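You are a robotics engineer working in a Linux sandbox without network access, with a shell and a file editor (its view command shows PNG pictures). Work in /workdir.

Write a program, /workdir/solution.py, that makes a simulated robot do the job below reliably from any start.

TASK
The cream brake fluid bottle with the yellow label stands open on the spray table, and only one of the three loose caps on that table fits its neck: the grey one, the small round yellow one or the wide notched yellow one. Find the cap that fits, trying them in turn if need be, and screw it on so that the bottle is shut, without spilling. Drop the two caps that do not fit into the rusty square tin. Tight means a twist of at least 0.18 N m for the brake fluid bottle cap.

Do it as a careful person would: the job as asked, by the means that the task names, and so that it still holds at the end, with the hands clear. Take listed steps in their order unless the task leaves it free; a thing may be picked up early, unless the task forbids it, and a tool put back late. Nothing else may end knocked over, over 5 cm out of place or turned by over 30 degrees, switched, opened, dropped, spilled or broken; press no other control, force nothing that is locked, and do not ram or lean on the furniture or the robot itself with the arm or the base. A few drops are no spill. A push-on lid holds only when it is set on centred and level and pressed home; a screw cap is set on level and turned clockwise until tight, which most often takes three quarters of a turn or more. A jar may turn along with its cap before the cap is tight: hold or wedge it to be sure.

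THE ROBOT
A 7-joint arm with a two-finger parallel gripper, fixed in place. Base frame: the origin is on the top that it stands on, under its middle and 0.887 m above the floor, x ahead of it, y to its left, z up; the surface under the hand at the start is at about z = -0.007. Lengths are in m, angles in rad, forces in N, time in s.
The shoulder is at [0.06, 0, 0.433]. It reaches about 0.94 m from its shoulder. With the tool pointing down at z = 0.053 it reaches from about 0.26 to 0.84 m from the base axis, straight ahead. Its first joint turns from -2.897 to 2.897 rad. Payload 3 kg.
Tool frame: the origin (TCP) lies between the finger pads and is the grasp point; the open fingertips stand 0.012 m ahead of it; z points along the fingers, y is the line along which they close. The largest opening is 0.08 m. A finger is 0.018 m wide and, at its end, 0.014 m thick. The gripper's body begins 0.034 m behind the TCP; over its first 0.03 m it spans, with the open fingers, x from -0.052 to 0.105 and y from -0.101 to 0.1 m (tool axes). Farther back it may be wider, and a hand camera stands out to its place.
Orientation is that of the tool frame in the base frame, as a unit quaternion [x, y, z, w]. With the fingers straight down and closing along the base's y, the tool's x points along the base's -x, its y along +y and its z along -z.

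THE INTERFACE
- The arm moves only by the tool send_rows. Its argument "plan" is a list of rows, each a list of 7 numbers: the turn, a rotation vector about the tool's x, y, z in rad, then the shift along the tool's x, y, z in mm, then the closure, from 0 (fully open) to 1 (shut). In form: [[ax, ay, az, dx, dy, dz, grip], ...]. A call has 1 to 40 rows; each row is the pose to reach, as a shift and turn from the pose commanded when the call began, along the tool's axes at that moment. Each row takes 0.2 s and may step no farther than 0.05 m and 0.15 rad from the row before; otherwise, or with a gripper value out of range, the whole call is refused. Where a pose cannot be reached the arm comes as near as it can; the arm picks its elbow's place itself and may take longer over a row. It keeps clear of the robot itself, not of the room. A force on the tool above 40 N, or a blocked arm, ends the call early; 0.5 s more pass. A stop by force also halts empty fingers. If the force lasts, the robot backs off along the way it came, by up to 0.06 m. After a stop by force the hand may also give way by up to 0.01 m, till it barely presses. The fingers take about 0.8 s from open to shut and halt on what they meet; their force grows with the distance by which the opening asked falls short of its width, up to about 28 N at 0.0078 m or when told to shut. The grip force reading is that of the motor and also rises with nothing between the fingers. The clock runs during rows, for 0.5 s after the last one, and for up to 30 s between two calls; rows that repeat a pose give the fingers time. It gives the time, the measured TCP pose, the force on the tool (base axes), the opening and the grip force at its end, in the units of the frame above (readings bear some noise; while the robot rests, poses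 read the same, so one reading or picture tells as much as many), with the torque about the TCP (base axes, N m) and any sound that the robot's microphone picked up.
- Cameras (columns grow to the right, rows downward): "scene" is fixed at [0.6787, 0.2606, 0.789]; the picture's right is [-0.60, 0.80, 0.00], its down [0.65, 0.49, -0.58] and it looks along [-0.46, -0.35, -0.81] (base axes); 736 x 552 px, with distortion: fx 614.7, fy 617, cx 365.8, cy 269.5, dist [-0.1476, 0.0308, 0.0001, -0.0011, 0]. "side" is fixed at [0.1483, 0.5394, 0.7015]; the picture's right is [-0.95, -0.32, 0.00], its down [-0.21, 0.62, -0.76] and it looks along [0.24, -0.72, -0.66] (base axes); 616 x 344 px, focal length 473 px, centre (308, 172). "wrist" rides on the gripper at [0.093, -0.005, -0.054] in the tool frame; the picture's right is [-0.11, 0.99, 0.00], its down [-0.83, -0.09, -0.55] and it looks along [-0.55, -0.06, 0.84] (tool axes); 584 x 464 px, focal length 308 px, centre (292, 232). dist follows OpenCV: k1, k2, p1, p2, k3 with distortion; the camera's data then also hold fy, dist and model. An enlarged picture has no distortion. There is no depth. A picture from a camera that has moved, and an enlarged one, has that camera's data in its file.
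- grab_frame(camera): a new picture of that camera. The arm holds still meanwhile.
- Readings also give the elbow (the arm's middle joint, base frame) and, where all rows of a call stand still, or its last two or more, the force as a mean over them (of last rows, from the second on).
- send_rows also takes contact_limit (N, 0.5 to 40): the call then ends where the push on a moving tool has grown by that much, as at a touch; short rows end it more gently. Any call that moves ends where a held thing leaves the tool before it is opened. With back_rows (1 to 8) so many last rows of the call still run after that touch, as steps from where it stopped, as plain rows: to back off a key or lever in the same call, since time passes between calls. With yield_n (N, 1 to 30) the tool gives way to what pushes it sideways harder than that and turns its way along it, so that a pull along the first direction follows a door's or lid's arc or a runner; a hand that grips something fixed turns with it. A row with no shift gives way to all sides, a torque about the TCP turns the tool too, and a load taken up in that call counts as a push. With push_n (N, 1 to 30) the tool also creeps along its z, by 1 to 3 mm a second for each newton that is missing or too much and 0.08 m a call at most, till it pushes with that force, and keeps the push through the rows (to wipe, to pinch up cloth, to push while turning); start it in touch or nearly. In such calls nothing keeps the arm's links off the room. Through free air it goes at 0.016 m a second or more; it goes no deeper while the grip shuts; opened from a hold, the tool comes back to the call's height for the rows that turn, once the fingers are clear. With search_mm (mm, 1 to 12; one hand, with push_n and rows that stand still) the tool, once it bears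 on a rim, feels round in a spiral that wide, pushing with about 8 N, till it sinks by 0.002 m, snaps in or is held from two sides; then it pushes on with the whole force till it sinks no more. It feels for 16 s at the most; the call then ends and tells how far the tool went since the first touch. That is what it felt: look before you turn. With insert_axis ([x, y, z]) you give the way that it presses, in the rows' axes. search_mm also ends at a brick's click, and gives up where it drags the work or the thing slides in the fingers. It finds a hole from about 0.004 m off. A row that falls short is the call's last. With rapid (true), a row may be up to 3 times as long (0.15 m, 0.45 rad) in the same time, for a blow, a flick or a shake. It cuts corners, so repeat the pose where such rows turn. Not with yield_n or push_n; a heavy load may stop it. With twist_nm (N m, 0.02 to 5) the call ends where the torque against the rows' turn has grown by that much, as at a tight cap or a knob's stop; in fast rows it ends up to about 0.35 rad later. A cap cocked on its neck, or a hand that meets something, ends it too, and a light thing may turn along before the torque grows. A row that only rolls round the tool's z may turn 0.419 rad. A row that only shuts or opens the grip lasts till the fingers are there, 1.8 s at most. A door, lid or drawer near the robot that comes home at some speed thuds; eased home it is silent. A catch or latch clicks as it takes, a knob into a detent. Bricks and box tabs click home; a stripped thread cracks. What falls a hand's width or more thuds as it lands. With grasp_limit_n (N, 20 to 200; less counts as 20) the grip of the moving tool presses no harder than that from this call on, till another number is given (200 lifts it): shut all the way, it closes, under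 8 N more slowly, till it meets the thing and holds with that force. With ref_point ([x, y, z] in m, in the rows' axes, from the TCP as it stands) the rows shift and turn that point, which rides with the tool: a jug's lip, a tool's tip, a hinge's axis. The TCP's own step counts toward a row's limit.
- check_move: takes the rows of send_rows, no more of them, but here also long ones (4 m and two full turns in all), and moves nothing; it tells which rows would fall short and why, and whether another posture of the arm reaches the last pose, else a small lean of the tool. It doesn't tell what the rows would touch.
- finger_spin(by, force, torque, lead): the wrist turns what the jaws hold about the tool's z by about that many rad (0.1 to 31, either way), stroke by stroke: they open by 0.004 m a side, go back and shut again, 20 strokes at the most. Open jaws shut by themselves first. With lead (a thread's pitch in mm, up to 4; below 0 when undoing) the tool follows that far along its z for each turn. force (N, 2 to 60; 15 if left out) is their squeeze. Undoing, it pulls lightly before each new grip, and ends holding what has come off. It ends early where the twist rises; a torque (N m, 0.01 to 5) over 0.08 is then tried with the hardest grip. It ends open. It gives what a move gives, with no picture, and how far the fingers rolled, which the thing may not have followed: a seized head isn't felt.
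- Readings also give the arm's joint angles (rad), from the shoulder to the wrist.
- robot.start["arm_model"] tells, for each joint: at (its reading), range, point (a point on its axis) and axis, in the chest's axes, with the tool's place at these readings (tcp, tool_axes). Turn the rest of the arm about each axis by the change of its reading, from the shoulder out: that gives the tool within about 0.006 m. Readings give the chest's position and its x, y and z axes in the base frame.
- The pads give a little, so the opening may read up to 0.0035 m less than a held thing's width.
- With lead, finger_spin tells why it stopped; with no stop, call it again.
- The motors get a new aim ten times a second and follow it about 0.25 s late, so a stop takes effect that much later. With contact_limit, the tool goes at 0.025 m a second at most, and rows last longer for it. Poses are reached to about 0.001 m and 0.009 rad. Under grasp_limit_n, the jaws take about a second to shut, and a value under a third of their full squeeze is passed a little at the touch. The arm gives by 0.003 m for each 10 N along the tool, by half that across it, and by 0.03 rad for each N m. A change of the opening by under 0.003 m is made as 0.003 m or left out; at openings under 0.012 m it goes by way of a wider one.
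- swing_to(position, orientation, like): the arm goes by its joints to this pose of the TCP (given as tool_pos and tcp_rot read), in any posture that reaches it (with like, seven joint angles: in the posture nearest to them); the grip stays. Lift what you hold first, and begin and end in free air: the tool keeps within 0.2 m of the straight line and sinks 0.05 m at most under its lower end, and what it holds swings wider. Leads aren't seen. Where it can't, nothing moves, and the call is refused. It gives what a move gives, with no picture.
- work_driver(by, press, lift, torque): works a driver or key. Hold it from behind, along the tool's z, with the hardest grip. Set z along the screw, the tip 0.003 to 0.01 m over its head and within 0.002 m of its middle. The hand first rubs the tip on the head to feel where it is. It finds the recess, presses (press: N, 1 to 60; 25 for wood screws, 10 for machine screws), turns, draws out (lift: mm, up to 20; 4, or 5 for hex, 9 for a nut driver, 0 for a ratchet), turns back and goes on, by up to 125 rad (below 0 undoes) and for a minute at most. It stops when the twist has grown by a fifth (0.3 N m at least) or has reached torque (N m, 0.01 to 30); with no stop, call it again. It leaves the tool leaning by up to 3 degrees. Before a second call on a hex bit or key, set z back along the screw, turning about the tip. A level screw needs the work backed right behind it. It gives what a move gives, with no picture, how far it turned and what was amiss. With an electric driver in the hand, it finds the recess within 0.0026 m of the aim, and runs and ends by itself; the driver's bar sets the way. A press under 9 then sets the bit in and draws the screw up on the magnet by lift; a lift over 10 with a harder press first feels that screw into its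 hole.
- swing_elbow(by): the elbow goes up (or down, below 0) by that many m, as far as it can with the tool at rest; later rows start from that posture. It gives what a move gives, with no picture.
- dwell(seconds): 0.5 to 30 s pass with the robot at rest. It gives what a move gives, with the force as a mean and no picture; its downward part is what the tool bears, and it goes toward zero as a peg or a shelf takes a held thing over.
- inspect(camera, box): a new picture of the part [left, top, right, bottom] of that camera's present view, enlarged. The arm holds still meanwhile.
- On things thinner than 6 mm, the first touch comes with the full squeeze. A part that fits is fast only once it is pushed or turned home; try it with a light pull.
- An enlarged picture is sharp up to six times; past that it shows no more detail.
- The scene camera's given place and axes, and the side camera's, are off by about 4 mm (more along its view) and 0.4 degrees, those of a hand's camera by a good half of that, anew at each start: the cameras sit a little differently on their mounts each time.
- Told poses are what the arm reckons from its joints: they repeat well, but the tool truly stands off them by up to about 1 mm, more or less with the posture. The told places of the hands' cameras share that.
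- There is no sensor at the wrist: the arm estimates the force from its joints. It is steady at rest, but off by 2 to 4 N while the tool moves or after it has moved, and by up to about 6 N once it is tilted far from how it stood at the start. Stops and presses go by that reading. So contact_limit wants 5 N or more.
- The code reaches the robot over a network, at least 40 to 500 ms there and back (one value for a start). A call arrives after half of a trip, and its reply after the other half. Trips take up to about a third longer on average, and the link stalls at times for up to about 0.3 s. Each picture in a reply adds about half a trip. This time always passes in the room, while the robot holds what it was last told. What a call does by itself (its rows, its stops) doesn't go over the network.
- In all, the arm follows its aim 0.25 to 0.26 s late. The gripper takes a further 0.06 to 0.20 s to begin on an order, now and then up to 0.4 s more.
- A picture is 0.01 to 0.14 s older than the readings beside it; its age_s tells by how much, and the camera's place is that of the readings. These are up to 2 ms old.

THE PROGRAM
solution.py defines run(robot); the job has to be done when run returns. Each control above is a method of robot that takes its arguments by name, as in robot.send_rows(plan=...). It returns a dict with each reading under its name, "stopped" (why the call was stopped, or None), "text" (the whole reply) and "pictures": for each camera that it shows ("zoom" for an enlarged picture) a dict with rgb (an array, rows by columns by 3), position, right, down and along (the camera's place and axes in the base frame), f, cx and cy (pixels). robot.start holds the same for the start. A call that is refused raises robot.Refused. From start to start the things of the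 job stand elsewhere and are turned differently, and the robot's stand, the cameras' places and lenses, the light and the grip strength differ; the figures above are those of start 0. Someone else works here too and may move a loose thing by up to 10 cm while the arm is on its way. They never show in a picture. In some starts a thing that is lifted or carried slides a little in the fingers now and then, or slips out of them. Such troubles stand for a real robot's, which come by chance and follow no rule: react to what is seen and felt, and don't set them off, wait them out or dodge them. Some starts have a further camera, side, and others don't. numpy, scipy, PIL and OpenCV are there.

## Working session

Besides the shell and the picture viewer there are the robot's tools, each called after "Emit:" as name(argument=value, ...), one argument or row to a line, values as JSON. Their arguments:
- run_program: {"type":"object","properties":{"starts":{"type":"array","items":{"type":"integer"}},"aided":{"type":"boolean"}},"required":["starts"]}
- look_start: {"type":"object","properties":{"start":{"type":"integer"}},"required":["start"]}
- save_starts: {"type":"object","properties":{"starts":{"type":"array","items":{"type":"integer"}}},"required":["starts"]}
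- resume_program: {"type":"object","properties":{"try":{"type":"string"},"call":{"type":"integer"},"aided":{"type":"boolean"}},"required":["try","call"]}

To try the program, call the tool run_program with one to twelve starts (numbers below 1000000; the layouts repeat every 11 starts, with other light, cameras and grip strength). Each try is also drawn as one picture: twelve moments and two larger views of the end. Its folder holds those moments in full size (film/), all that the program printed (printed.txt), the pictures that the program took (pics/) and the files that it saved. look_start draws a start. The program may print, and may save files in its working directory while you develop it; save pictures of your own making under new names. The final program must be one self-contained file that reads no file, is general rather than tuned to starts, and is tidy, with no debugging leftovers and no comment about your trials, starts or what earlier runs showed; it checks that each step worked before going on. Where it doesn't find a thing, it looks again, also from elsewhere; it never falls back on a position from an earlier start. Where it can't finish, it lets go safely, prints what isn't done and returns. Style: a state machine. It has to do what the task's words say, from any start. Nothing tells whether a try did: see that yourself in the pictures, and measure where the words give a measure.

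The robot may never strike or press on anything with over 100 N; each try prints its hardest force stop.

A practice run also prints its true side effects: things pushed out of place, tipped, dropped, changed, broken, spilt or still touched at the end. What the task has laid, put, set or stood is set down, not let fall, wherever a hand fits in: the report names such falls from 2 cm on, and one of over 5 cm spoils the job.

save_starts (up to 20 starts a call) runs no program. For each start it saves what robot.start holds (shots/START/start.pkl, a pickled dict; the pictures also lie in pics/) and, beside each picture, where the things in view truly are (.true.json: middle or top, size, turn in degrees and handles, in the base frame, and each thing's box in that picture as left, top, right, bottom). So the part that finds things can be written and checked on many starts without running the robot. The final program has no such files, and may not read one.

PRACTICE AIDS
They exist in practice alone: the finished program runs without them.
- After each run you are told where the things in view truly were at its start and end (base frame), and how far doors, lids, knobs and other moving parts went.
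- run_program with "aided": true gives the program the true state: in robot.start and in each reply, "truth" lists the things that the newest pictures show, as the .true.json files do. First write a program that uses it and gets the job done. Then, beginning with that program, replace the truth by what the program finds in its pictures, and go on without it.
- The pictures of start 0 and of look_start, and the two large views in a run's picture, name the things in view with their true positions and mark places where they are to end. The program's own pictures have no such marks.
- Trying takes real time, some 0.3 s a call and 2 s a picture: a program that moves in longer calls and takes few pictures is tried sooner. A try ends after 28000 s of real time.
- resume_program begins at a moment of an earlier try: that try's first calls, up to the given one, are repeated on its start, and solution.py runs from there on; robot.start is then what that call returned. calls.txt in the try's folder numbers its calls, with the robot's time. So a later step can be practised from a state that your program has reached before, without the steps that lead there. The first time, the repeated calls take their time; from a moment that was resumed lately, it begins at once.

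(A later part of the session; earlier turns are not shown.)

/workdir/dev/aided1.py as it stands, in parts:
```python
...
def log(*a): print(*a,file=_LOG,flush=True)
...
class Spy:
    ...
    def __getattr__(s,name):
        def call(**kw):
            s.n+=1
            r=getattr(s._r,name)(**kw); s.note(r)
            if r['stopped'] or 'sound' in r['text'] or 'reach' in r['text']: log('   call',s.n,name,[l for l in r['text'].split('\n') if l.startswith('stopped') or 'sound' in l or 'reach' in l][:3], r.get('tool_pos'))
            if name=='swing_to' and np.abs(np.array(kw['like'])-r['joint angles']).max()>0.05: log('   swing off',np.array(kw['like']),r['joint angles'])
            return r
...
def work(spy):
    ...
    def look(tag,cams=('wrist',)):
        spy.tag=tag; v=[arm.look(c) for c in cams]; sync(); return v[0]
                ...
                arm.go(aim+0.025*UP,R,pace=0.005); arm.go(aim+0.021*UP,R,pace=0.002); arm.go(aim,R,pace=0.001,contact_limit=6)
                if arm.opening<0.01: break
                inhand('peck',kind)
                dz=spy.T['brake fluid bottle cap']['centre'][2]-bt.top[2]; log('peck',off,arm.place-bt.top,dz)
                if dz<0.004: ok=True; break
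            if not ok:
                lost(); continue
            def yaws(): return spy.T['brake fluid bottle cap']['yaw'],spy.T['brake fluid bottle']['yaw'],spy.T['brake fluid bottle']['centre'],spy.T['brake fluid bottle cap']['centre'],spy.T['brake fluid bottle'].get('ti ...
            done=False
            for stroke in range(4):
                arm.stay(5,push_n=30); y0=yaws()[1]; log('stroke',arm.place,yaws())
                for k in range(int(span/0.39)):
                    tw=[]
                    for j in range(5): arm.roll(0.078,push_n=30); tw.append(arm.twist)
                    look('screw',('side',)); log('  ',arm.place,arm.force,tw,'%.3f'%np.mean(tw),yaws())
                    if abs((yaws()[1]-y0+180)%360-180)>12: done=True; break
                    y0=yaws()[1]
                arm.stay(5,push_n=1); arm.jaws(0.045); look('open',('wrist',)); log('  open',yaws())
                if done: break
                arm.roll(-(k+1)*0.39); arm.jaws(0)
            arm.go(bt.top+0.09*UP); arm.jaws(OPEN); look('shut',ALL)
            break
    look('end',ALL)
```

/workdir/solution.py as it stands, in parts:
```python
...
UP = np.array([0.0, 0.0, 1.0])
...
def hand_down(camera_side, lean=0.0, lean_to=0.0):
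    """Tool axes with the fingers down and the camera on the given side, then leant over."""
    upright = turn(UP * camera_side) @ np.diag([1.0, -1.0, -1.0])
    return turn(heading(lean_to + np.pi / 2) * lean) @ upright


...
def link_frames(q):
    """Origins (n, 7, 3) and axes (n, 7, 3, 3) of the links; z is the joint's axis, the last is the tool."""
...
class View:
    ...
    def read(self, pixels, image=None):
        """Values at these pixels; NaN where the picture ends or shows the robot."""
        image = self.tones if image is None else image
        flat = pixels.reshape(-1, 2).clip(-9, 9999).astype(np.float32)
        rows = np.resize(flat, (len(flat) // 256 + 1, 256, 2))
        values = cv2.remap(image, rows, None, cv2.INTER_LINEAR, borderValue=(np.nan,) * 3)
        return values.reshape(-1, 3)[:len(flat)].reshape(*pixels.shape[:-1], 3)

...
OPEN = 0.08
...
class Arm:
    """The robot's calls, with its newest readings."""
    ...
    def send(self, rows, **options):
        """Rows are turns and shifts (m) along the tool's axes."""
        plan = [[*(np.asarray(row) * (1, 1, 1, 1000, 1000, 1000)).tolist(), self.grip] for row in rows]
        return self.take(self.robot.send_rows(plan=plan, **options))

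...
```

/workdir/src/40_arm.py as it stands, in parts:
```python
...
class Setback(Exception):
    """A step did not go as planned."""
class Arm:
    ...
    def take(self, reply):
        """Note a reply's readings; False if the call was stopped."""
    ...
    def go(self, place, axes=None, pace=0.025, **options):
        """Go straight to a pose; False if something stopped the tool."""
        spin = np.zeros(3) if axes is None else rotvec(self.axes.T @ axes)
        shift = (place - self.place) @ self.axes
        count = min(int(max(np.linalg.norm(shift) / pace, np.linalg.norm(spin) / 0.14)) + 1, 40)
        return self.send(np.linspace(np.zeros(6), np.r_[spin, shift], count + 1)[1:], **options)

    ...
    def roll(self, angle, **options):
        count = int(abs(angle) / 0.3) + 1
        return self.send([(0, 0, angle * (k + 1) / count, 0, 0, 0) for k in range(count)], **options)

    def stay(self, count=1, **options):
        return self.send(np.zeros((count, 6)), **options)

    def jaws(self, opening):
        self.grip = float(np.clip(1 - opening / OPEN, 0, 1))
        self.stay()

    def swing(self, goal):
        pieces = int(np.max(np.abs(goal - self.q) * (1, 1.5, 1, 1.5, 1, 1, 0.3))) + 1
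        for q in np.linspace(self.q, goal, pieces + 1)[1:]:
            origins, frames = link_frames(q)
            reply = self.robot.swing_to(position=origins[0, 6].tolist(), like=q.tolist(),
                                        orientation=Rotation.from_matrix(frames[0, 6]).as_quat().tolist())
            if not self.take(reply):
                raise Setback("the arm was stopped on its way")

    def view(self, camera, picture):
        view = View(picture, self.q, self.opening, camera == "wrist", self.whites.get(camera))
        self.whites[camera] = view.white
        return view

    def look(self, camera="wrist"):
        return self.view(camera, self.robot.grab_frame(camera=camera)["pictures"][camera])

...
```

```bash
cd /workdir && python3 - <<'E'
p='/workdir/src/40_arm.py'; s=open(p).read()
old=s[s.index("    def swing(self, goal):"):s.index("    def view(self")]
new='''    def swing(self, goal):
        """Go to a posture by the joints; a swing that is refused with a cap in the hand is made in rows."""
        pieces = int(np.max(np.abs(goal - self.q) * (1, 1.5, 1, 1.5, 1, 1, 0.3))) + 1
        stages = np.linspace(self.q, goal, pieces + 1)
        for before, q in zip(stages, stages[1:]):
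            origins, frames = link_frames(np.linspace(before, q, 4)[1:])
            try:
                free = self.take(self.robot.swing_to(position=origins[-1, 6].tolist(), like=q.tolist(),
                                                     orientation=Rotation.from_matrix(frames[-1, 6]).as_quat().tolist()))
            except self.robot.Refused:
                free = self.grip == 1 and all(self.go(place, axes, contact_limit=15)
                                              for place, axes in zip(origins[:, 6], frames[:, 6]))
            if not free:
                raise Setback("the arm's way was not free")

'''
open(p,'w').write(s.replace(old,new))
p='/workdir/dev/aided1.py'; s=open(p).read()
old=s[s.index("            done=False\n"):s.index("            arm.go(bt.top+0.09*UP); arm.jaws(OPEN); look('shut',ALL)")]
new='''            done=False; look('screw',('side',)); rel0=yaws()[0]-yaws()[1]
            for stroke in range(4):
                for f in (6,14,22,30): arm.stay(4,push_n=f)
                y0=yaws()[1]; log('stroke',arm.place,yaws()); turned=0; slip=[]
                while turned<span-0.3:
                    tw=[]; rel=(rel0-yaws()[0]+yaws()[1]+10)%360-10
                    st=0.15 if rel<150 else 0.03; n=int(min(10,(span-turned)/st))
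                    for j in range(n): arm.roll(st,push_n=30); tw.append(arm.twist)
                    turned+=n*st
                    look('screw',('side',)); log('  tw',arm.place,arm.force,'%.3f'%np.mean(tw),(rel0-yaws()[0]+yaws()[1]+10)%360-10,yaws()[1])
                    if abs((yaws()[1]-y0+180)%360-180)>0.8*np.degrees(n*st): slip+=tw
                    if len(slip)>=20: done=True; break
                    y0=yaws()[1]
                arm.stay(5,push_n=1); arm.jaws(0.045); look('open',('wrist',)); log('  open',yaws())
                arm.roll(-turned)
                if done: break
                arm.jaws(0)
            tw=[]
            for j in range(25): arm.roll(0.03); tw.append(arm.twist)
            log('TORQUE slip %.3f bias %.3f sd %.3f rel %d'%(np.mean(slip),np.mean(tw[1:]),np.std(tw),(rel0-yaws()[0]+yaws()[1]+10)%360-10))
'''
open(p,'w').write(s.replace(old,new).replace("if name=='swing_to' and np.abs(np.array(kw['like'])-r['joint angles']).max()>0.05","if name=='swing_to' and np.abs(np.array(kw['like'])-r['joint angles']).max()>0.3"))
E
cat src/*.py dev/aided1.py > solution.py
```

```text
(no output)
```

Emit:
run_program(
  starts=[11,12,13,14,15,16,17,18,19,20,21],
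  aided=true,
)

```text
start 11: the program ran to its end; ended at 1 s after 1 calls; force stops 0; side effects: none; picture: runs/021_start11/film.png
truly, at the start (base frame, m): brake fluid bottle middle [0.391, -0.054, 0.066], turned 56.0 degrees; reservoir cap middle [0.279, -0.032, 0.0], turned 11.0 degrees; rusty brush tin middle [0.492, 0.033, 0.056], turned 50.0 degrees; oil filler cap middle [0.421, 0.113, 0.003], turned 17.0 degrees; waxing sponge middle [0.446, -0.206, 0.011]; primer foam pad middle [0.302, -0.345, 0.011]; brake fluid bottle cap middle [0.261, -0.124, 0.0], turned 10.0 degrees
truly, at the end (base frame, m): brake fluid bottle middle [0.391, -0.054, 0.066], turned 56.0 degrees; reservoir cap middle [0.279, -0.032, 0.0], turned 11.0 degrees; rusty brush tin middle [0.492, 0.033, 0.056], turned 50.0 degrees; oil filler cap middle [0.421, 0.113, 0.003], turned 17.0 degrees; waxing sponge middle [0.446, -0.206, 0.011]; primer foam pad middle [0.302, -0.345, 0.011]; brake fluid bottle cap middle [0.261, -0.124, 0.0], turned 10.0 degrees
FAILED Setback("the arm's way was not free")

start 12: the program ran to its end; ended at 11 s after 8 calls; force stops 0; side effects: none; picture: runs/021_start12/film.png
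truly, at the start (base frame, m): brake fluid bottle middle [0.42, 0.241, 0.07], turned -95.0 degrees; reservoir cap middle [0.332, 0.285, 0.005], turned 123.0 degrees; rusty brush tin middle [0.027, 0.31, 0.06], turned -42.0 degrees; oil filler cap middle [0.25, 0.209, 0.008], turned 154.0 degrees; brake fluid bottle cap middle [0.424, 0.382, 0.005], turned 94.0 degrees; primer foam pad middle [0.382, 0.471, 0.015]
truly, at the end (base frame, m): brake fluid bottle middle [0.42, 0.241, 0.07], turned -95.0 degrees; reservoir cap middle [0.332, 0.285, 0.005], turned 123.0 degrees; rusty brush tin middle [0.027, 0.31, 0.06], turned -42.0 degrees; oil filler cap middle [0.25, 0.209, 0.008], turned 154.0 degrees; waxing sponge middle [0.182, 0.476, 0.015]
FAILED Setback('there is no room for the hand over the bottle')

start 13: the program ran to its end; ended at 11 s after 5 calls; force stops 0; side effects: none; picture: runs/021_start13/film.png
truly, at the start (base frame, m): brake fluid bottle middle [0.19, -0.23, 0.072], turned 47.0 degrees; reservoir cap middle [0.022, -0.218, 0.007], turned -91.0 degrees; rusty brush tin middle [0.439, -0.324, 0.062], turned -35.0 degrees; oil filler cap middle [0.369, -0.043, 0.01], turned -11.0 degrees
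truly, at the end (base frame, m): brake fluid bottle middle [0.19, -0.23, 0.072], turned 47.0 degrees; reservoir cap middle [0.022, -0.218, 0.007], turned -91.0 degrees; rusty brush tin middle [0.439, -0.324, 0.062], turned -35.0 degrees; oil filler cap middle [0.369, -0.043, 0.01], turned -11.0 degrees; waxing sponge middle [0.159, -0.489, 0.017]; brake fluid bottle cap middle [0.027, -0.349, 0.007], turned -101.0 degrees; sanding block middle [0.397, -0.541, 0.015], turned 173.0 degrees; primer foam pad middle [-0.041, -0.482, 0.017]
FAILED Setback("the arm's way was not free")

start 14: the program ran to its end; ended at 296 s after 290 calls; force stops 0; side effects: none; picture: runs/021_start14/film.png
truly, at the start (base frame, m): brake fluid bottle middle [0.343, 0.085, 0.07], turned 113.0 degrees; reservoir cap middle [0.186, -0.022, 0.005], turned -45.0 degrees; rusty brush tin middle [0.18, 0.338, 0.06], turned -144.0 degrees; oil filler cap middle [0.323, 0.195, 0.008], turned -99.0 degrees; primer foam pad middle [0.483, -0.05, 0.015]; waxing sponge middle [0.5, 0.149, 0.015]; brake fluid bottle cap middle [0.273, -0.014, 0.005], turned -64.0 degrees
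truly, at the end (base frame, m): brake fluid bottle middle [0.343, 0.085, 0.07], turned 66.0 degrees; reservoir cap middle [0.212, 0.36, 0.026], turned 107.0 degrees; rusty brush tin middle [0.18, 0.338, 0.06], turned -144.0 degrees; oil filler cap middle [0.167, 0.335, 0.01], turned -56.0 degrees; brake fluid bottle cap middle [0.343, 0.085, 0.14], turned -85.0 degrees; sanding block middle [0.497, 0.392, 0.013], turned -42.0 degrees; waxing sponge middle [0.5, 0.149, 0.015]

start 15: the program ran to its end; ended at 301 s after 283 calls; force stops 1, the hardest at 44 N; side effects: brake fluid tipped; brake fluid was pushed out of place; picture: runs/021_start15/film.png
truly, at the start (base frame, m): brake fluid bottle middle [0.375, 0.271, 0.067], turned 128.0 degrees; reservoir cap middle [0.156, 0.187, 0.001], turned -45.0 degrees; rusty brush tin middle [0.212, 0.526, 0.057], turned -140.0 degrees; oil filler cap middle [0.229, 0.321, 0.004], turned 116.0 degrees
truly, at the end (base frame, m): brake fluid bottle middle [0.277, 0.381, 0.026], turned -112.0 degrees; reservoir cap middle [0.226, 0.573, 0.023], turned -55.0 degrees; rusty brush tin middle [0.212, 0.526, 0.057], turned -140.0 degrees; oil filler cap middle [0.212, 0.525, 0.006], turned 101.0 degrees; brake fluid bottle cap middle [0.212, 0.408, 0.027], turned 67.0 degrees; sanding block middle [0.445, 0.513, 0.009], turned -109.0 degrees; freshly painted fuel flap middle [-0.039, 0.818, 0.001], turned -85.0 degrees
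truly, parts that move: infrared lamp timer turns from 0 (shut) to 270 (open) degrees: -0 at the start, -0 to -0 on the way, -0 at the end

start 16: the program ran to its end; ended at 258 s after 280 calls; force stops 0; side effects: none; picture: runs/021_start16/film.png
truly, at the start (base frame, m): brake fluid bottle middle [0.485, -0.046, 0.064], turned 164.0 degrees; reservoir cap middle [0.334, -0.009, -0.002], turned 19.0 degrees; rusty brush tin middle [0.352, 0.131, 0.054], turned -31.0 degrees; oil filler cap middle [0.485, 0.251, 0.001], turned -169.0 degrees; primer foam pad middle [0.372, -0.3, 0.009]; waxing sponge middle [0.499, -0.145, 0.009]; brake fluid bottle cap middle [0.38, -0.063, -0.002], turned -23.0 degrees
truly, at the end (base frame, m): brake fluid bottle middle [0.485, -0.046, 0.064], turned 117.0 degrees; reservoir cap middle [0.353, 0.129, 0.02], turned 89.0 degrees; rusty brush tin middle [0.352, 0.131, 0.054], turned -31.0 degrees; oil filler cap middle [0.353, 0.129, 0.003], turned 128.0 degrees; brake fluid bottle cap middle [0.485, -0.046, 0.133], turned 114.0 degrees; waxing sponge middle [0.499, -0.145, 0.009]; spray table right drawer middle [0.183, 0.124, -0.148], slid to 0.0 (shut 0.0, open 0.336); sanding block middle [0.704, 0.052, 0.006], turned -83.0 degrees
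truly, parts that move: spray table right drawer slides from 0 (shut) to 336 (open) mm: 0 at the start, 0 to 0 on the way, 0 at the end; infrared lamp timer turns from 0 (shut) to 270 (open) degrees: -0 at the start, -0 to -0 on the way, -0 at the end

start 17: the program ran to its end; ended at 262 s after 293 calls; force stops 6, the hardest at 45 N; side effects: none; picture: runs/021_start17/film.png
truly, at the start (base frame, m): brake fluid bottle middle [0.34, -0.146, 0.066], turned 61.0 degrees; reservoir cap middle [0.208, -0.197, 0.0], turned -12.0 degrees; rusty brush tin middle [0.539, 0.003, 0.056], turned 124.0 degrees; oil filler cap middle [0.359, 0.069, 0.003], turned 67.0 degrees; primer foam pad middle [0.34, -0.337, 0.011]; brake fluid bottle cap middle [0.324, -0.253, 0.0], turned -18.0 degrees; waxing sponge middle [0.487, -0.201, 0.011]
truly, at the end (base frame, m): brake fluid bottle middle [0.344, -0.147, 0.066], turned 1.0 degrees; reservoir cap middle [0.491, 0.012, 0.018], turned 132.0 degrees; rusty brush tin middle [0.539, 0.003, 0.056], turned 124.0 degrees; oil filler cap middle [0.539, 0.004, 0.005], turned 52.0 degrees; sanding block middle [0.609, -0.111, 0.008], turned -161.0 degrees; brake fluid bottle cap middle [0.344, -0.147, 0.136], turned 39.0 degrees; waxing sponge middle [0.487, -0.201, 0.011]; primer foam pad middle [0.34, -0.337, 0.011]

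start 18: the program ran to its end; ended at 10 s after 5 calls; force stops 0; side effects: none; picture: runs/021_start18/film.png
truly, at the start (base frame, m): brake fluid bottle middle [0.448, -0.285, 0.068], turned -83.0 degrees; reservoir cap middle [0.277, -0.153, 0.002], turned -41.0 degrees; rusty brush tin middle [0.49, -0.016, 0.058], turned 104.0 degrees; oil filler cap middle [0.294, 0.035, 0.005], turned 7.0 degrees
truly, at the end (base frame, m): brake fluid bottle middle [0.448, -0.285, 0.068], turned -83.0 degrees; reservoir cap middle [0.277, -0.153, 0.002], turned -41.0 degrees; rusty brush tin middle [0.49, -0.016, 0.058], turned 104.0 degrees; oil filler cap middle [0.294, 0.035, 0.005], turned 7.0 degrees
FAILED Setback("the arm's way was not free")

start 19: the program ran to its end; ended at 304 s after 319 calls; force stops 16, the hardest at 53 N; side effects: brake fluid was pushed out of place; picture: runs/021_start19/film.png
truly, at the start (base frame, m): brake fluid bottle middle [0.093, 0.317, 0.066], turned 137.0 degrees; reservoir cap middle [0.16, 0.038, 0.001], turned 10.0 degrees; rusty brush tin middle [0.263, 0.346, 0.056], turned 99.0 degrees; oil filler cap middle [0.156, 0.49, 0.004], turned 64.0 degrees
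truly, at the end (base frame, m): brake fluid bottle middle [0.109, 0.339, 0.066], turned 64.0 degrees; reservoir cap middle [0.286, 0.389, 0.02], turned -76.0 degrees; rusty brush tin middle [0.263, 0.346, 0.056], turned 99.0 degrees; oil filler cap middle [0.262, 0.345, 0.006], turned 41.0 degrees; brake fluid bottle cap middle [0.109, 0.339, 0.136], turned 178.0 degrees; sanding block middle [0.396, 0.342, 0.009], turned -80.0 degrees; waxing sponge middle [0.437, 0.197, 0.011]; primer foam pad middle [0.42, -0.002, 0.011]

start 20: the program ran to its end; ended at 13 s after 8 calls; force stops 0; side effects: none; picture: runs/021_start20/film.png
truly, at the start (base frame, m): brake fluid bottle middle [0.551, 0.059, 0.071], turned 148.0 degrees; reservoir cap middle [0.272, -0.065, 0.006], turned -89.0 degrees; rusty brush tin middle [0.391, 0.161, 0.061], turned 64.0 degrees; oil filler cap middle [0.268, 0.051, 0.009], turned -61.0 degrees; waxing sponge middle [0.503, -0.159, 0.016]; sanding block middle [0.704, 0.051, 0.014], turned -175.0 degrees; brake fluid bottle cap middle [0.318, -0.213, 0.006], turned 0.0 degrees
truly, at the end (base frame, m): brake fluid bottle middle [0.551, 0.059, 0.071], turned 148.0 degrees; reservoir cap middle [0.272, -0.065, 0.006], turned -89.0 degrees; rusty brush tin middle [0.391, 0.161, 0.061], turned 64.0 degrees; oil filler cap middle [0.268, 0.051, 0.009], turned -61.0 degrees
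FAILED Setback("the arm's way was not free")

start 21: the program ran to its end; ended at 294 s after 296 calls; force stops 0; side effects: none; picture: runs/021_start21/film.png
truly, at the start (base frame, m): brake fluid bottle middle [0.485, 0.016, 0.068], turned 45.0 degrees; reservoir cap middle [0.243, -0.121, 0.002], turned -82.0 degrees; rusty brush tin middle [0.428, 0.182, 0.058], turned -38.0 degrees; oil filler cap middle [0.36, 0.063, 0.005], turned 13.0 degrees; freshly painted fuel flap middle [0.572, 0.531, 0.002], turned -101.0 degrees
truly, at the end (base frame, m): brake fluid bottle middle [0.485, 0.015, 0.068], turned -18.0 degrees; reservoir cap middle [0.479, 0.196, 0.004], turned 134.0 degrees; rusty brush tin middle [0.52, 0.198, 0.058], turned -40.0 degrees; oil filler cap middle [0.534, 0.208, 0.007], turned -99.0 degrees; brake fluid bottle cap middle [0.485, 0.015, 0.138], turned 164.0 degrees; sanding block middle [0.708, -0.028, 0.01], turned -104.0 degrees; freshly painted fuel flap middle [0.572, 0.531, 0.002], turned -101.0 degrees
truly, parts that move: spray table right drawer slides from 0 (shut) to 336 (open) mm: 0 at the start, 0 to 0 on the way, 0 at the end; spray table left drawer slides from 0 (shut) to 336 (open) mm: 0 at the start, 0 to 0 on the way, 0 at the end
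```

```bash
cd /workdir; for d in $(ls -d runs/*/ | tail -11); do echo $d; grep -E "TORQUE|FAILED|LOST|swing off|^peck|^\[\{|left the tool|passed its" $d/log.txt | cut -c1-200; grep MOVED $d/log.txt | grep -vE "at (gripped|intin|screw)"; done
```

```text
runs/021_start11/
FAILED Setback("the arm's way was not free")
runs/021_start12/
FAILED Setback('there is no room for the hand over the bottle')
runs/021_start13/
FAILED Setback("the arm's way was not free")
runs/021_start14/
peck [0. 0. 0.] [0.0003 0.0005 0.0079] 0.0
TORQUE slip 0.307 bias 0.058 sd 0.042 rel 268
runs/021_start15/
   swing off [ 0.2988  0.0198  0.4083  2.6799 -0.0184  0.4436 -1.109 ] [0.716, 0.019, -0.007, 2.681, 0.0, 0.438, -1.119]
peck [0. 0. 0.] [0.0001 0.0003 0.0081] 0.0010000000000000286
   call 98 send_rows ['stopped in row 4: the force on the tool passed its limit at 44 N (the readings are from after the stop); the commanded pose is now the measured one'] [0.3765, 0.2722, 0.1366]
TORQUE slip 0.142 bias -0.134 sd 0.085 rel 264
   MOVED brake fluid bottle [0.379, 0.276, 0.067] [0.371, 0.272, 0.067] 0 at open
   MOVED brake fluid bottle [0.371, 0.276, 0.067] [0.307, 0.298, 0.066] 47 at open
   MOVED brake fluid bottle [0.307, 0.298, 0.066] [0.277, 0.381, 0.026] 90 at open
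   MOVED oil filler cap [0.229, 0.321, 0.004] [0.173, 0.336, 0.004] 0 at open
   MOVED brake fluid bottle cap [0.26, 0.316, 0.114] [0.212, 0.408, 0.027] 90 at open
runs/021_start16/
peck [0. 0. 0.] [-0.0004  0.0005  0.0088] 2.7755575615628914e-17
TORQUE slip 0.143 bias -0.055 sd 0.067 rel 264
runs/021_start17/
peck [0. 0. 0.] [-0.0007  0.0003  0.0079] 0.0010000000000000286
   call 64 send_rows ['stopped in row 2: the force on the tool passed its limit at 45 N (the readings are from after the stop); the commanded pose is now the measured one'] [0.34, -0.1461, 0.1461]
   call 94 send_rows ['stopped in row 4: the force on the tool passed its limit at 44 N (the readings are from after the stop); the commanded pose is now the measured one'] [0.3405, -0.1462, 0.1442]
   call 95 send_rows ['stopped in row 3: the force on the tool passed its limit at 44 N (the readings are from after the stop); the commanded pose is now the measured one'] [0.3411, -0.1465, 0.1443]
   call 97 send_rows ['stopped in row 1: the force on the tool passed its limit at 42 N (the readings are from after the stop); the commanded pose is now the measured one'] [0.3415, -0.1462, 0.1442]
   call 99 send_rows ['stopped in row 1: the force on the tool passed its limit at 44 N (the readings are from after the stop); the commanded pose is now the measured one'] [0.3423, -0.1468, 0.1446]
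   call 154 send_rows ['stopped in row 1: the force on the tool passed its limit at 41 N (the readings are from after the stop); the commanded pose is now the measured one'] [0.344, -0.1479, 0.1428]
TORQUE slip 0.176 bias -0.014 sd 0.029 rel 265
runs/021_start18/
FAILED Setback("the arm's way was not free")
runs/021_start19/
peck [0. 0. 0.] [-0.0008 -0.0009  0.0145] 0.006000000000000005
peck [0.0012 0.     0.    ] [0.0015 0.0005 0.0078] 2.7755575615628914e-17
   call 76 send_rows ['stopped in row 4: the force on the tool passed its limit at 46 N (the readings are from after the stop); the commanded pose is now the measured one'] [0.095, 0.3173, 0.1466]
   call 77 send_rows ['stopped in row 4: the force on the tool passed its limit at 50 N (the readings are from after the stop); the commanded pose is now the measured one'] [0.0949, 0.3178, 0.1465]
   call 108 send_rows ['stopped in row 4: the force on the tool passed its limit at 53 N (the readings are from after the stop); the commanded pose is now the measured one'] [0.0951, 0.3177, 0.1414]
   call 110 send_rows ['stopped in row 1: the force on the tool passed its limit at 45 N (the readings are from after the stop); the commanded pose is now the measured one'] [0.0951, 0.3182, 0.1413]
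   call 114 send_rows ['stopped in row 1: the force on the tool passed its limit at 47 N (the readings are from after the stop); the commanded pose is now the measured one'] [0.0952, 0.3201, 0.1408]
   call 116 send_rows ['stopped in row 1: the force on the tool passed its limit at 44 N (the readings are from after the stop); the commanded pose is now the measured one'] [0.0952, 0.3212, 0.1409]
   call 134 send_rows ['stopped in row 1: the force on the tool passed its limit at 46 N (the readings are from after the stop); the commanded pose is now the measured one'] [0.095, 0.3245, 0.1388]
   call 136 send_rows ['stopped in row 1: the force on the tool passed its limit at 45 N (the readings are from after the stop); the commanded pose is now the measured one'] [0.0946, 0.3265, 0.139]
   call 139 send_rows ['stopped in row 1: the force on the tool passed its limit at 53 N (the readings are from after the stop); the commanded pose is now the measured one'] [0.0953, 0.3281, 0.1388]
   call 147 send_rows ['stopped in row 1: the force on the tool passed its limit at 46 N (the readings are from after the stop); the commanded pose is now the measured one'] [0.0944, 0.3295, 0.1386]
   call 192 send_rows ['stopped in row 1: the force on the tool passed its limit at 46 N (the readings are from after the stop); the commanded pose is now the measured one'] [0.0971, 0.3275, 0.1392]
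   call 193 send_rows ['stopped in row 1: the force on the tool passed its limit at 50 N (the readings are from after the stop); the commanded pose is now the measured one'] [0.0987, 0.3282, 0.1393]
   call 205 send_rows ['stopped in row 1: the force on the tool passed its limit at 49 N (the readings are from after the stop); the commanded pose is now the measured one'] [0.1033, 0.3267, 0.1392]
   call 206 send_rows ['stopped in row 1: the force on the tool passed its limit at 40 N (the readings are from after the stop); the commanded pose is now the measured one'] [0.1058, 0.3285, 0.1391]
   call 208 send_rows ['stopped in row 1: the force on the tool passed its limit at 44 N (the readings are from after the stop); the commanded pose is now the measured one'] [0.1069, 0.3309, 0.1391]
   call 211 send_rows ['stopped in row 1: the force on the tool passed its limit at 44 N (the readings are from after the stop); the commanded pose is now the measured one'] [0.1091, 0.3317, 0.1391]
TORQUE slip 0.223 bias 0.107 sd 0.060 rel 258
   MOVED brake fluid bottle [0.114, 0.338, 0.067] [0.108, 0.34, 0.067] 2 at open
runs/021_start20/
FAILED Setback("the arm's way was not free")
runs/021_start21/
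   swing off [-0.7612 -0.0174 -0.0797  2.8136 -0.0041  0.3454  0.7338] [-0.265, -0.019, -0.583, 2.812, -0.026, 0.347, 0.744]
   swing off [-0.2018  0.0087 -0.2071  2.7308 -0.0401  0.3997 -0.1096] [0.122, 0.012, -0.529, 2.73, -0.044, 0.396, -0.098]
peck [0. 0. 0.] [ 0.0003 -0.0003  0.0077] 0.0010000000000000009
TORQUE slip 0.222 bias 0.003 sd 0.073 rel 263
   MOVED rusty brush tin [0.428, 0.182, 0.058] [0.52, 0.198, 0.058] 0 at high notched yellow cap
```

```bash
cd /workdir && for s in 15 16 17 19; do echo == $s; grep -E "^stroke|  tw|  open|passed its|inhand peck" runs/021_start$s/log.txt | sed 's/(the readings.*one//' | cut -c1-150; done
```

```text
== 15
   inhand peck t=70.5 [0.2602 0.1237 7.1012] 0 0.0334 20.8
stroke [0.3759 0.2726 0.1473] (138.0, 126.0, [0.375, 0.272, 0.067], [0.376, 0.272, 0.14], 1)
  tw [0.3762 0.2727 0.1427] [-4.5 -3.5 31.1] -0.080 87.0 126.0
  tw [0.375  0.2716 0.1394] [-5.9 -2.1 30.7] -0.076 172.0 124.0
  open (-36.0, 124.0, [0.374, 0.272, 0.067], [0.374, 0.272, 0.138], 0)
   call 98 send_rows ['stopped in row 4: the force on the tool passed its limit at 44 N '] [0.3765, 0.2722, 0.1366]
stroke [0.3765 0.2722 0.1366] (-36.0, 124.0, [0.376, 0.273, 0.067], [0.376, 0.273, 0.138], 0)
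  tw [0.3767 0.274  0.1364] [-5.9 -0.9 27.4] -0.061 186.0 121.0
  tw [0.3769 0.2745 0.1362] [-5.9 -1.8 29. ] -0.084 203.0 121.0
  tw [0.3769 0.275  0.1359] [-5.6 -1.4 30.2] -0.098 219.0 120.0
  tw [0.3772 0.2755 0.1356] [-2.8  2.6 29.7] -0.148 236.0 119.0
  tw [0.3779 0.2758 0.1355] [-0.7  1.8 26.7] -0.074 251.0 117.0
  tw [0.3793 0.2747 0.1353] [ 0.9 -0.9 30.7] 0.200 261.0 110.0
  tw [0.3793 0.2742 0.1354] [ 1.4 -0.6 30.6] 0.119 264.0 96.0
  tw [0.3785 0.2738 0.1354] [ 2.6 -2.  28.6] 0.164 265.0 80.0
  open (-173.0, 79.0, [0.379, 0.276, 0.067], [0.379, 0.276, 0.137], 1)
== 16
   inhand peck t=57.5 [ 0.2347 -0.5958  8.8   ] 0 0.0329 30.0
stroke [ 0.4863 -0.0455  0.1438] (65.0, 164.0, [0.485, -0.046, 0.064], [0.486, -0.046, 0.137], 0)
  tw [ 0.4869 -0.0463  0.1427] [-7.8  2.3 28.9] -0.042 86.0 163.0
  tw [ 0.4874 -0.0452  0.1412] [-4.4  2.5 31.9] -0.061 169.0 160.0
  open (-108.0, 160.0, [0.485, -0.045, 0.064], [0.485, -0.045, 0.134], 0)
stroke [ 0.4865 -0.0455  0.1405] (-108.0, 160.0, [0.486, -0.046, 0.064], [0.486, -0.045, 0.135], 1)
  tw [ 0.4867 -0.0457  0.1389] [-6.9  1.1 28.5] -0.031 185.0 159.0
  tw [ 0.4868 -0.0457  0.1385] [-8.5  1.3 30.7] 0.004 203.0 159.0
  tw [ 0.4866 -0.0456  0.1379] [-9.8  1.4 35.1] -0.014 220.0 159.0
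  tw [ 0.4873 -0.0457  0.1378] [-7.4  2.3 30.8] -0.028 236.0 158.0
  tw [ 0.4886 -0.0449  0.1376] [-4.2  2.  31.5] 0.005 250.0 155.0
  tw [ 0.4892 -0.0462  0.1374] [-0.8 -3.1 26.6] 0.202 261.0 149.0
  tw [ 0.4891 -0.0464  0.1374] [ 0.3 -1.  29.8] 0.156 264.0 135.0
  tw [ 0.4889 -0.0461  0.1373] [-1.   0.7 29.7] 0.129 264.0 118.0
  open (114.0, 117.0, [0.485, -0.046, 0.064], [0.485, -0.046, 0.133], 0)
== 17
   inhand peck t=55.1 [ 0.711  -0.2736  6.9   ] 0 0.0328 40.0
   call 64 send_rows ['stopped in row 2: the force on the tool passed its limit at 45 N '] [0.34, -0.1461, 0.1461]
stroke [ 0.34   -0.1461  0.1461] (4.0, 61.0, [0.34, -0.146, 0.066], [0.341, -0.147, 0.139], 1)
  tw [ 0.3421 -0.1467  0.1451] [ 3.9  3.7 30. ] 0.019 80.0 55.0
  tw [ 0.3432 -0.1476  0.1437] [ 4.4 -0.1 29.4] 0.028 166.0 55.0
  open (-167.0, 56.0, [0.339, -0.145, 0.066], [0.339, -0.145, 0.137], 0)
   call 94 send_rows ['stopped in row 4: the force on the tool passed its limit at 44 N '] [0.3405, -0.1462, 0.1442]
   call 95 send_rows ['stopped in row 3: the force on the tool passed its limit at 44 N '] [0.3411, -0.1465, 0.1443]
stroke [ 0.3411 -0.1465  0.1443] (-167.0, 56.0, [0.339, -0.145, 0.066], [0.34, -0.145, 0.137], 0)
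   call 97 send_rows ['stopped in row 1: the force on the tool passed its limit at 42 N '] [0.3415, -0.1462, 0.1442]
   call 99 send_rows ['stopped in row 1: the force on the tool passed its limit at 44 N '] [0.3423, -0.1468, 0.1446]
  tw [ 0.3438 -0.1468  0.1442] [-5.3  4.5 31.8] 0.005 177.0 51.0
  tw [ 0.3445 -0.1469  0.1439] [-0.5  4.7 28.3] -0.024 191.0 47.0
  tw [ 0.345  -0.1467  0.1433] [ 1.8  4.4 32.6] -0.025 205.0 44.0
  tw [ 0.3449 -0.1471  0.1433] [ 2.   3.  28.5] -0.052 220.0 42.0
  tw [ 0.3438 -0.1475  0.1429] [ 2.1  0.1 31.6] 0.013 236.0 41.0
   call 154 send_rows ['stopped in row 1: the force on the tool passed its limit at 41 N '] [0.344, -0.1479, 0.1428]
  tw [ 0.344  -0.1483  0.1427] [-5.8 -1.3 33.2] 0.047 252.0 40.0
  tw [ 0.3451 -0.1478  0.1424] [-1.6 -0.2 30.7] 0.158 261.0 32.0
  tw [ 0.3454 -0.1484  0.1426] [-1.1  0.5 30.5] 0.237 263.0 17.0
  tw [ 0.3453 -0.1491  0.1423] [-0.5 -0.2 27.2] 0.115 265.0 2.0
  open (39.0, 1.0, [0.344, -0.147, 0.066], [0.344, -0.147, 0.136], 0)
== 19
   inhand peck t=70.4 [-0.6396 -0.6544  8.5007] 0 0.0328 30.2
   inhand peck t=76.7 [-0.2102  0.7058  7.7973] 0 0.0328 29.7
   call 76 send_rows ['stopped in row 4: the force on the tool passed its limit at 46 N '] [0.095, 0.3173, 0.1466]
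   call 77 send_rows ['stopped in row 4: the force on the tool passed its limit at 50 N '] [0.0949, 0.3178, 0.1465]
stroke [0.0949 0.3178 0.1465] (149.0, 137.0, [0.095, 0.317, 0.066], [0.094, 0.318, 0.139], 1)
  tw [0.0953 0.3179 0.145 ] [-2.8 -6.8 32.7] 0.119 85.0 136.0
  tw [0.0947 0.3184 0.1439] [-4.9 -3.2 28.6] 0.128 169.0 134.0
  open (-23.0, 134.0, [0.093, 0.317, 0.067], [0.093, 0.314, 0.138], 2)
   call 108 send_rows ['stopped in row 4: the force on the tool passed its limit at 53 N '] [0.0951, 0.3177, 0.1414]
stroke [0.0951 0.3177 0.1414] (-23.0, 135.0, [0.094, 0.318, 0.066], [0.094, 0.318, 0.137], 0)
   call 110 send_rows ['stopped in row 1: the force on the tool passed its limit at 45 N '] [0.0951, 0.3182, 0.1413]
   call 114 send_rows ['stopped in row 1: the force on the tool passed its limit at 47 N '] [0.0952, 0.3201, 0.1408]
   call 116 send_rows ['stopped in row 1: the force on the tool passed its limit at 44 N '] [0.0952, 0.3212, 0.1409]
  tw [0.0951 0.3226 0.1408] [-2.3 -8.9 35.4] 0.100 182.0 133.0
  tw [0.0949 0.3242 0.1393] [-6.  -8.4 32.7] 0.161 199.0 132.0
   call 134 send_rows ['stopped in row 1: the force on the tool passed its limit at 46 N '] [0.095, 0.3245, 0.1388]
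   call 136 send_rows ['stopped in row 1: the force on the tool passed its limit at 45 N '] [0.0946, 0.3265, 0.139]
   call 139 send_rows ['stopped in row 1: the force on the tool passed its limit at 53 N '] [0.0953, 0.3281, 0.1388]
  tw [0.0948 0.3286 0.1388] [-1.3 -4.6 15.5] 0.109 214.0 129.0
   call 147 send_rows ['stopped in row 1: the force on the tool passed its limit at 46 N '] [0.0944, 0.3295, 0.1386]
  tw [0.0945 0.3314 0.1388] [-1.6 -3.8 26.9] 0.124 226.0 124.0
  tw [0.0948 0.3307 0.1388] [-2.6 -3.7 27.7] 0.169 237.0 118.0
  tw [0.0953 0.3298 0.1385] [-1.5 -1.8 31.4] 0.161 247.0 111.0
  tw [0.0964 0.3292 0.139 ] [ 0.7 -1.1 27.1] 0.248 253.0 100.0
   call 192 send_rows ['stopped in row 1: the force on the tool passed its limit at 46 N '] [0.0971, 0.3275, 0.1392]
   call 193 send_rows ['stopped in row 1: the force on the tool passed its limit at 50 N '] [0.0987, 0.3282, 0.1393]
  tw [0.0999 0.3283 0.1389] [ 1.8 -0.3 32.5] 0.237 256.0 88.0
   call 205 send_rows ['stopped in row 1: the force on the tool passed its limit at 49 N '] [0.1033, 0.3267, 0.1392]
   call 206 send_rows ['stopped in row 1: the force on the tool passed its limit at 40 N '] [0.1058, 0.3285, 0.1391]
  tw [0.1058 0.3285 0.1391] [-2.  -2.4  1.4] 0.222 258.0 74.0
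   call 208 send_rows ['stopped in row 1: the force on the tool passed its limit at 44 N '] [0.1069, 0.3309, 0.1391]
   call 211 send_rows ['stopped in row 1: the force on the tool passed its limit at 44 N '] [0.1091, 0.3317, 0.1391]
  tw [0.1103 0.3309 0.1389] [ 1.3 -1.6 29.7] 0.224 259.0 60.0
  open (174.0, 61.0, [0.114, 0.338, 0.067], [0.113, 0.336, 0.137], 2)
```

```bash
cd /workdir && for d in runs/017_start0 runs/017_start7 runs/021_start{14,15,16,17,19,21}; do echo $d $(grep -B3 -m1 "^stroke" $d/log.txt | grep -c .) $(grep "changed by as much" $d/log.txt | tail -1 | cut -c1-14); done
sed -n '1,/^def run/p' dev/aided1.py | head -n -1 > dev/spy.py
cat > dev/x1.py <<'E'

def run(robot):
    robot.start['pictures']={}
    spy=Spy(robot); arm=Arm(spy); arm.grip=1.0
    def st():
        spy.grab_frame(camera='wrist'); spy.grab_frame(camera='side'); c,b=spy.T['brake fluid bottle cap'],spy.T['brake fluid bottle']; return c['yaw']-b['yaw'],b['yaw'],b['centre'],b['tilt']
    rel0=st()[0]
    def show(tag):
        s=st(); log(tag,'rel',(rel0-s[0]+10)%360-10,s[1:],arm.place,'t %.0f'%spy.last['clock'])
    centre=arm.place.copy()
    def side(): return np.arctan2(arm.axes[1,0],arm.axes[0,0])
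    def bear(force,by=0.0,gain=0.5):
        dz=(force-arm.force[2])*0.0003*gain
        return arm.go(np.r_[centre[:2],arm.place[2]-dz],hand_down(side()-by))
    def regrip(back):
        arm.jaws(0.045); arm.roll(-back); arm.go(np.r_[centre[:2],arm.place[2]],hand_down(side())); arm.jaws(0)
    show('seat')
    for k in range(9): bear(6,0.3)
    show('stroke1'); bear(0); regrip(2.7)
    for k in range(6): bear(6,0.3)
    show('stroke2'); bear(0); regrip(1.8)
    for F in (20,27,33,33,35):
        for k in range(3): bear(F)
        tw=[]
        for k in range(8): bear(F,0.05,0.3); tw.append([*arm.force,*spy.last['wrist_torque']])
        show('F%d %s'%(F,np.mean(tw[3:],axis=0)))
    for k in range(3): bear(0,gain=0.7)
    arm.jaws(0.045); show('end'); arm.go(arm.place+0.05*UP)
E
cat src/*.py dev/spy.py dev/x1.py > solution.py
```

```text
runs/017_start0 4 call 57 sen
runs/017_start7 4 call 61 sen
runs/021_start14 4 call 59 sen
runs/021_start15 4 call 60 sen
runs/021_start16 4 call 57 sen
runs/021_start17 4 call 57 sen
runs/021_start19 4 call 70 sen
runs/021_start21 4 call 59 sen
```

Emit:
resume_program(
  try="017_start0",
  call=57,
  aided=true,
)

```text
start 0: the program ran to its end; ended at 199 s after 105 calls; force stops 1, the hardest at 50 N; side effects: none; picture: runs/022_start0/film.png
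truly, at the start (base frame, m): brake fluid bottle middle [0.391, -0.054, 0.066], turned 56.0 degrees; reservoir cap middle [0.279, -0.032, 0.0], turned 11.0 degrees; rusty brush tin middle [0.492, 0.033, 0.056], turned 50.0 degrees; oil filler cap middle [0.421, 0.113, 0.003], turned 17.0 degrees; waxing sponge middle [0.446, -0.206, 0.011]; brake fluid bottle cap middle [0.261, -0.124, 0.0], turned 10.0 degrees; sanding block middle [0.727, 0.023, 0.008], turned -165.0 degrees
truly, at the end (base frame, m): brake fluid bottle middle [0.393, -0.053, 0.066], turned -103.0 degrees; reservoir cap middle [0.279, -0.032, 0.0], turned 11.0 degrees; rusty brush tin middle [0.492, 0.033, 0.056], turned 50.0 degrees; oil filler cap middle [0.421, 0.113, 0.003], turned 17.0 degrees; brake fluid bottle cap middle [0.393, -0.053, 0.136], turned 85.0 degrees; waxing sponge middle [0.446, -0.206, 0.011]; primer foam pad middle [0.302, -0.345, 0.011]; sanding block middle [0.727, 0.023, 0.008], turned -165.0 degrees
```

```bash
cd /workdir && dev/ll
```

```text
seat rel 0.0 (55.0, [0.392, -0.055, 0.066], 0) [ 0.3909 -0.0543  0.1459] t 80
stroke1 rel 63.0 (-37.0, [0.391, -0.054, 0.066], 0) [ 0.3914 -0.0548  0.1448] t 96
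stroke2 rel 101.0 (-103.0, [0.392, -0.054, 0.066], 0) [ 0.3912 -0.0535  0.1441] t 114
F20 [-1.9   -0.36  18.56   0.102 -0.264  0.134] rel 124.0 (-103.0, [0.391, -0.053, 0.066], 0) [ 0.3909 -0.0543  0.1433] t 135
F27 [-4.68   0.86  23.62   0.042 -0.118  0.198] rel 146.0 (-104.0, [0.391, -0.053, 0.066], 0) [ 0.3909 -0.0545  0.1424] t 148
   call 61 send_rows ['stopped in row 1: the force on the tool passed its limit at 50 N (the readings are from after the stop); the commanded pose is now the measured one'] [0.3907, -0.0541, 0.1413]
F33 [-0.34   1.3   29.8    0.196 -0.218  0.124] rel 170.0 (-103.0, [0.392, -0.053, 0.066], 0) [ 0.3911 -0.0544  0.1406] t 162
F33 [ 3.76   1.38  32.1    0.05  -0.156  0.132] rel 193.0 (-103.0, [0.392, -0.053, 0.066], 0) [ 0.3907 -0.0542  0.1403] t 175
F35 [-0.04   6.04  35.08   0.218  0.048  0.15 ] rel 215.0 (-104.0, [0.392, -0.054, 0.066], 0) [ 0.3907 -0.0549  0.1402] t 188
end rel 216.0 (-103.0, [0.393, -0.053, 0.066], 0) [ 0.3913 -0.0536  0.1409] t 196
```

```bash
cd /workdir && cat > dev/x2.py <<'E'

def run(robot):
    robot.start['pictures']={}
    spy=Spy(robot); arm=Arm(spy); arm.grip=1.0
    def sh(t): log(t,arm.place,arm.force,np.degrees(arm.axes[:2,2]).round(2),spy.last['wrist_torque'])
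    for k in range(16):
        arm.send([(0,0,0,0,0,0.0005)]); sh('step')
        if k%4==3: arm.stay(10); sh('   hold')
        if arm.force[2]>31: break
    for k in range(3): arm.stay(10); sh('   hold')
    for k in range(8): arm.roll(0.05); sh('roll')
    for k in range(8): arm.send([(0,0,0,0,0,-0.001)]); sh('up')
E
cat src/*.py dev/spy.py dev/x2.py > solution.py
```

```text
(no output)
```

Emit:
resume_program(
  try="017_start0",
  call=57,
  aided=true,
)

```text
start 0: the program ran to its end; ended at 135 s after 39 calls; force stops 0; side effects: brake fluid/cap is still touched; picture: runs/023_start0/film.png
truly, at the start (base frame, m): brake fluid bottle middle [0.391, -0.054, 0.066], turned 56.0 degrees; reservoir cap middle [0.279, -0.032, 0.0], turned 11.0 degrees; rusty brush tin middle [0.492, 0.033, 0.056], turned 50.0 degrees; oil filler cap middle [0.421, 0.113, 0.003], turned 17.0 degrees; waxing sponge middle [0.446, -0.206, 0.011]; brake fluid bottle cap middle [0.261, -0.124, 0.0], turned 10.0 degrees; sanding block middle [0.727, 0.023, 0.008], turned -165.0 degrees
truly, at the end (base frame, m): brake fluid bottle middle [0.391, -0.055, 0.066], turned 55.0 degrees; reservoir cap middle [0.279, -0.032, 0.0], turned 11.0 degrees; rusty brush tin middle [0.492, 0.033, 0.056], turned 50.0 degrees; oil filler cap middle [0.421, 0.113, 0.003], turned 17.0 degrees; brake fluid bottle cap middle [0.391, -0.055, 0.138], turned 75.0 degrees; waxing sponge middle [0.446, -0.206, 0.011]; primer foam pad middle [0.302, -0.345, 0.011]; sanding block middle [0.727, 0.023, 0.008], turned -165.0 degrees
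```

```bash
cd /workdir && dev/ll
```

```text
step [ 0.3912 -0.0544  0.1458] [ 2.2 -0.5  3.7] [-0.04  0.16] [-0.02, 0.03, 0.04]
step [ 0.3913 -0.0545  0.1457] [ 2.4 -1.   2.4] [-0.04  0.16] [0.12, 0.04, 0.06]
step [ 0.3913 -0.0545  0.1457] [ 1.7 -1.4  7.5] [ 0. -0.] [0.16, 0.15, 0.09]
step [ 0.3913 -0.054   0.1458] [ 0.2 -2.8  9.3] [ 0. -0.] [0.16, 0.09, 0.12]
   hold [ 0.3913 -0.054   0.1457] [ 0.6 -1.8  9.1] [ 0. -0.] [0.14, 0.1, 0.08]
step [ 0.3913 -0.054   0.1457] [ 1.8 -1.1  7.3] [ 0. -0.] [0.04, 0.12, 0.07]
step [ 0.3917 -0.0543  0.1456] [ 1.9  2.1 11.3] [-0.04  0.16] [0.04, 0.24, 0.05]
step [ 0.3916 -0.0544  0.1456] [2.5 1.4 6.9] [-0.04  0.16] [-0.09, -0.1, 0.06]
step [ 0.3915 -0.0543  0.1456] [3.4 0.2 7.3] [ 0. -0.] [0.01, -0.05, 0.11]
   hold [ 0.3911 -0.054   0.1452] [ 1.  -0.7 13.7] [ 0.1  -0.06] [-0.01, 0.15, 0.02]
step [ 0.3911 -0.054   0.1452] [ 1.2 -0.7 13.7] [ 0.1  -0.06] [-0.01, 0.14, 0.04]
step [ 0.3911 -0.054   0.1452] [-1.6 -0.2 17.2] [ 0.1  -0.06] [-0.02, 0.12, 0.03]
step [ 0.3911 -0.054   0.1452] [-1.6 -0.1 17.5] [ 0.1  -0.06] [-0.02, 0.13, 0.02]
step [ 0.3911 -0.054   0.1452] [-2.6 -0.2 20.7] [ 0.1  -0.06] [-0.01, 0.16, 0.01]
   hold [ 0.3912 -0.054   0.1452] [-2.5  0.1 20.5] [ 0.1  -0.06] [0.0, 0.15, 0.01]
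step [ 0.3912 -0.054   0.1452] [-2.4  0.1 20.5] [ 0.1  -0.06] [-0.01, 0.14, 0.02]
step [ 0.3912 -0.054   0.1452] [-3.4  0.  23.5] [ 0.1  -0.06] [0.02, 0.16, 0.0]
step [ 0.3913 -0.054   0.1452] [-2.5 -0.2 18.5] [ 0.1  -0.06] [0.01, 0.04, 0.08]
step [ 0.3913 -0.054   0.1452] [-2.5 -0.5 24.7] [ 0.2  -0.11] [0.03, -0.12, 0.06]
   hold [ 0.3913 -0.054   0.1452] [-2.7 -0.3 25.2] [ 0.2  -0.11] [0.03, -0.1, 0.07]
   hold [ 0.3913 -0.054   0.1452] [-2.8 -0.3 25.2] [ 0.2  -0.11] [0.02, -0.12, 0.06]
   hold [ 0.3914 -0.054   0.1452] [-2.7 -0.1 25.1] [ 0.2  -0.11] [0.02, -0.1, 0.06]
   hold [ 0.3914 -0.054   0.1452] [-2.7 -0.3 25.1] [ 0.2  -0.11] [0.03, -0.12, 0.07]
roll [ 0.3914 -0.054   0.1451] [-3.7 -2.  25.2] [ 0.23 -0.28] [0.21, 0.03, 0.19]
roll [ 0.3914 -0.054   0.1451] [-1.4 -1.5 25.3] [ 0.23 -0.28] [0.19, 0.06, 0.14]
roll [ 0.3915 -0.054   0.1451] [-2.5 -2.  26.4] [ 0.28 -0.19] [0.29, 0.2, 0.04]
roll [ 0.3915 -0.0539  0.145 ] [-2.3 -0.8 26.2] [ 0.28 -0.2 ] [0.19, 0.18, 0.1]
roll [ 0.3915 -0.0539  0.145 ] [-1.6  0.1 27. ] [ 0.27 -0.21] [0.07, 0.31, 0.14]
roll [ 0.3915 -0.0539  0.1449] [-1.1  0.1 27.9] [ 0.27 -0.21] [0.09, 0.26, 0.15]
roll [ 0.3915 -0.0539  0.1449] [-2.1 -0.1 28.4] [ 0.28 -0.38] [0.01, 0.17, 0.2]
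roll [ 0.3916 -0.054   0.1449] [-1.4  0.  25.2] [ 0.18 -0.31] [0.05, 0.04, 0.13]
up [ 0.3916 -0.0539  0.1449] [-1.9  0.  25.4] [ 0.18 -0.31] [0.06, 0.04, 0.11]
up [ 0.3916 -0.0539  0.1449] [-1.  -0.1 22.5] [ 0.18 -0.31] [0.08, 0.01, 0.12]
up [ 0.3916 -0.0539  0.1449] [-0.3 -0.2 19.7] [ 0.18 -0.31] [0.06, 0.02, 0.12]
up [ 0.3916 -0.0539  0.1449] [ 0.6 -0.2 15.8] [ 0.18 -0.31] [0.08, -0.03, 0.1]
up [ 0.3915 -0.0539  0.1449] [ 1.5 -0.3 11.6] [ 0.18 -0.31] [0.05, -0.12, 0.11]
up [ 0.3916 -0.0539  0.1449] [ 1.9 -1.5 10.4] [ 0.26 -0.23] [0.13, 0.16, 0.05]
up [ 0.3915 -0.0538  0.1449] [ 2.2 -2.9  7.1] [ 0.18 -0.31] [0.18, 0.03, 0.17]
up [ 0.3907 -0.054   0.1449] [ 1.8 -2.5  2.4] [ 0.1  -0.24] [0.2, 0.04, 0.17]
```

Emit:
resume_program(
  try="021_start19",
  call=70,
  aided=true,
)

```text
start 19: the program ran to its end; ended at 120 s after 39 calls; force stops 1, the hardest at 45 N; side effects: brake fluid/cap is still touched; picture: runs/024_start19/film.png
truly, at the start (base frame, m): brake fluid bottle middle [0.093, 0.317, 0.066], turned 137.0 degrees; reservoir cap middle [0.16, 0.038, 0.001], turned 10.0 degrees; rusty brush tin middle [0.263, 0.346, 0.056], turned 99.0 degrees; oil filler cap middle [0.156, 0.49, 0.004], turned 64.0 degrees
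truly, at the end (base frame, m): brake fluid bottle middle [0.094, 0.317, 0.072], turned 131.0 degrees; reservoir cap middle [0.16, 0.038, 0.001], turned 10.0 degrees; rusty brush tin middle [0.263, 0.346, 0.056], turned 99.0 degrees; oil filler cap middle [0.156, 0.49, 0.004], turned 64.0 degrees; brake fluid bottle cap middle [0.094, 0.318, 0.144], turned 126.0 degrees; sanding block middle [0.396, 0.342, 0.009], turned -80.0 degrees; waxing sponge middle [0.437, 0.197, 0.011]
truly, parts that move: spray table right drawer slides from 0 (shut) to 336 (open) mm: 0 at the start, 0 to 0 on the way, 0 at the end
```

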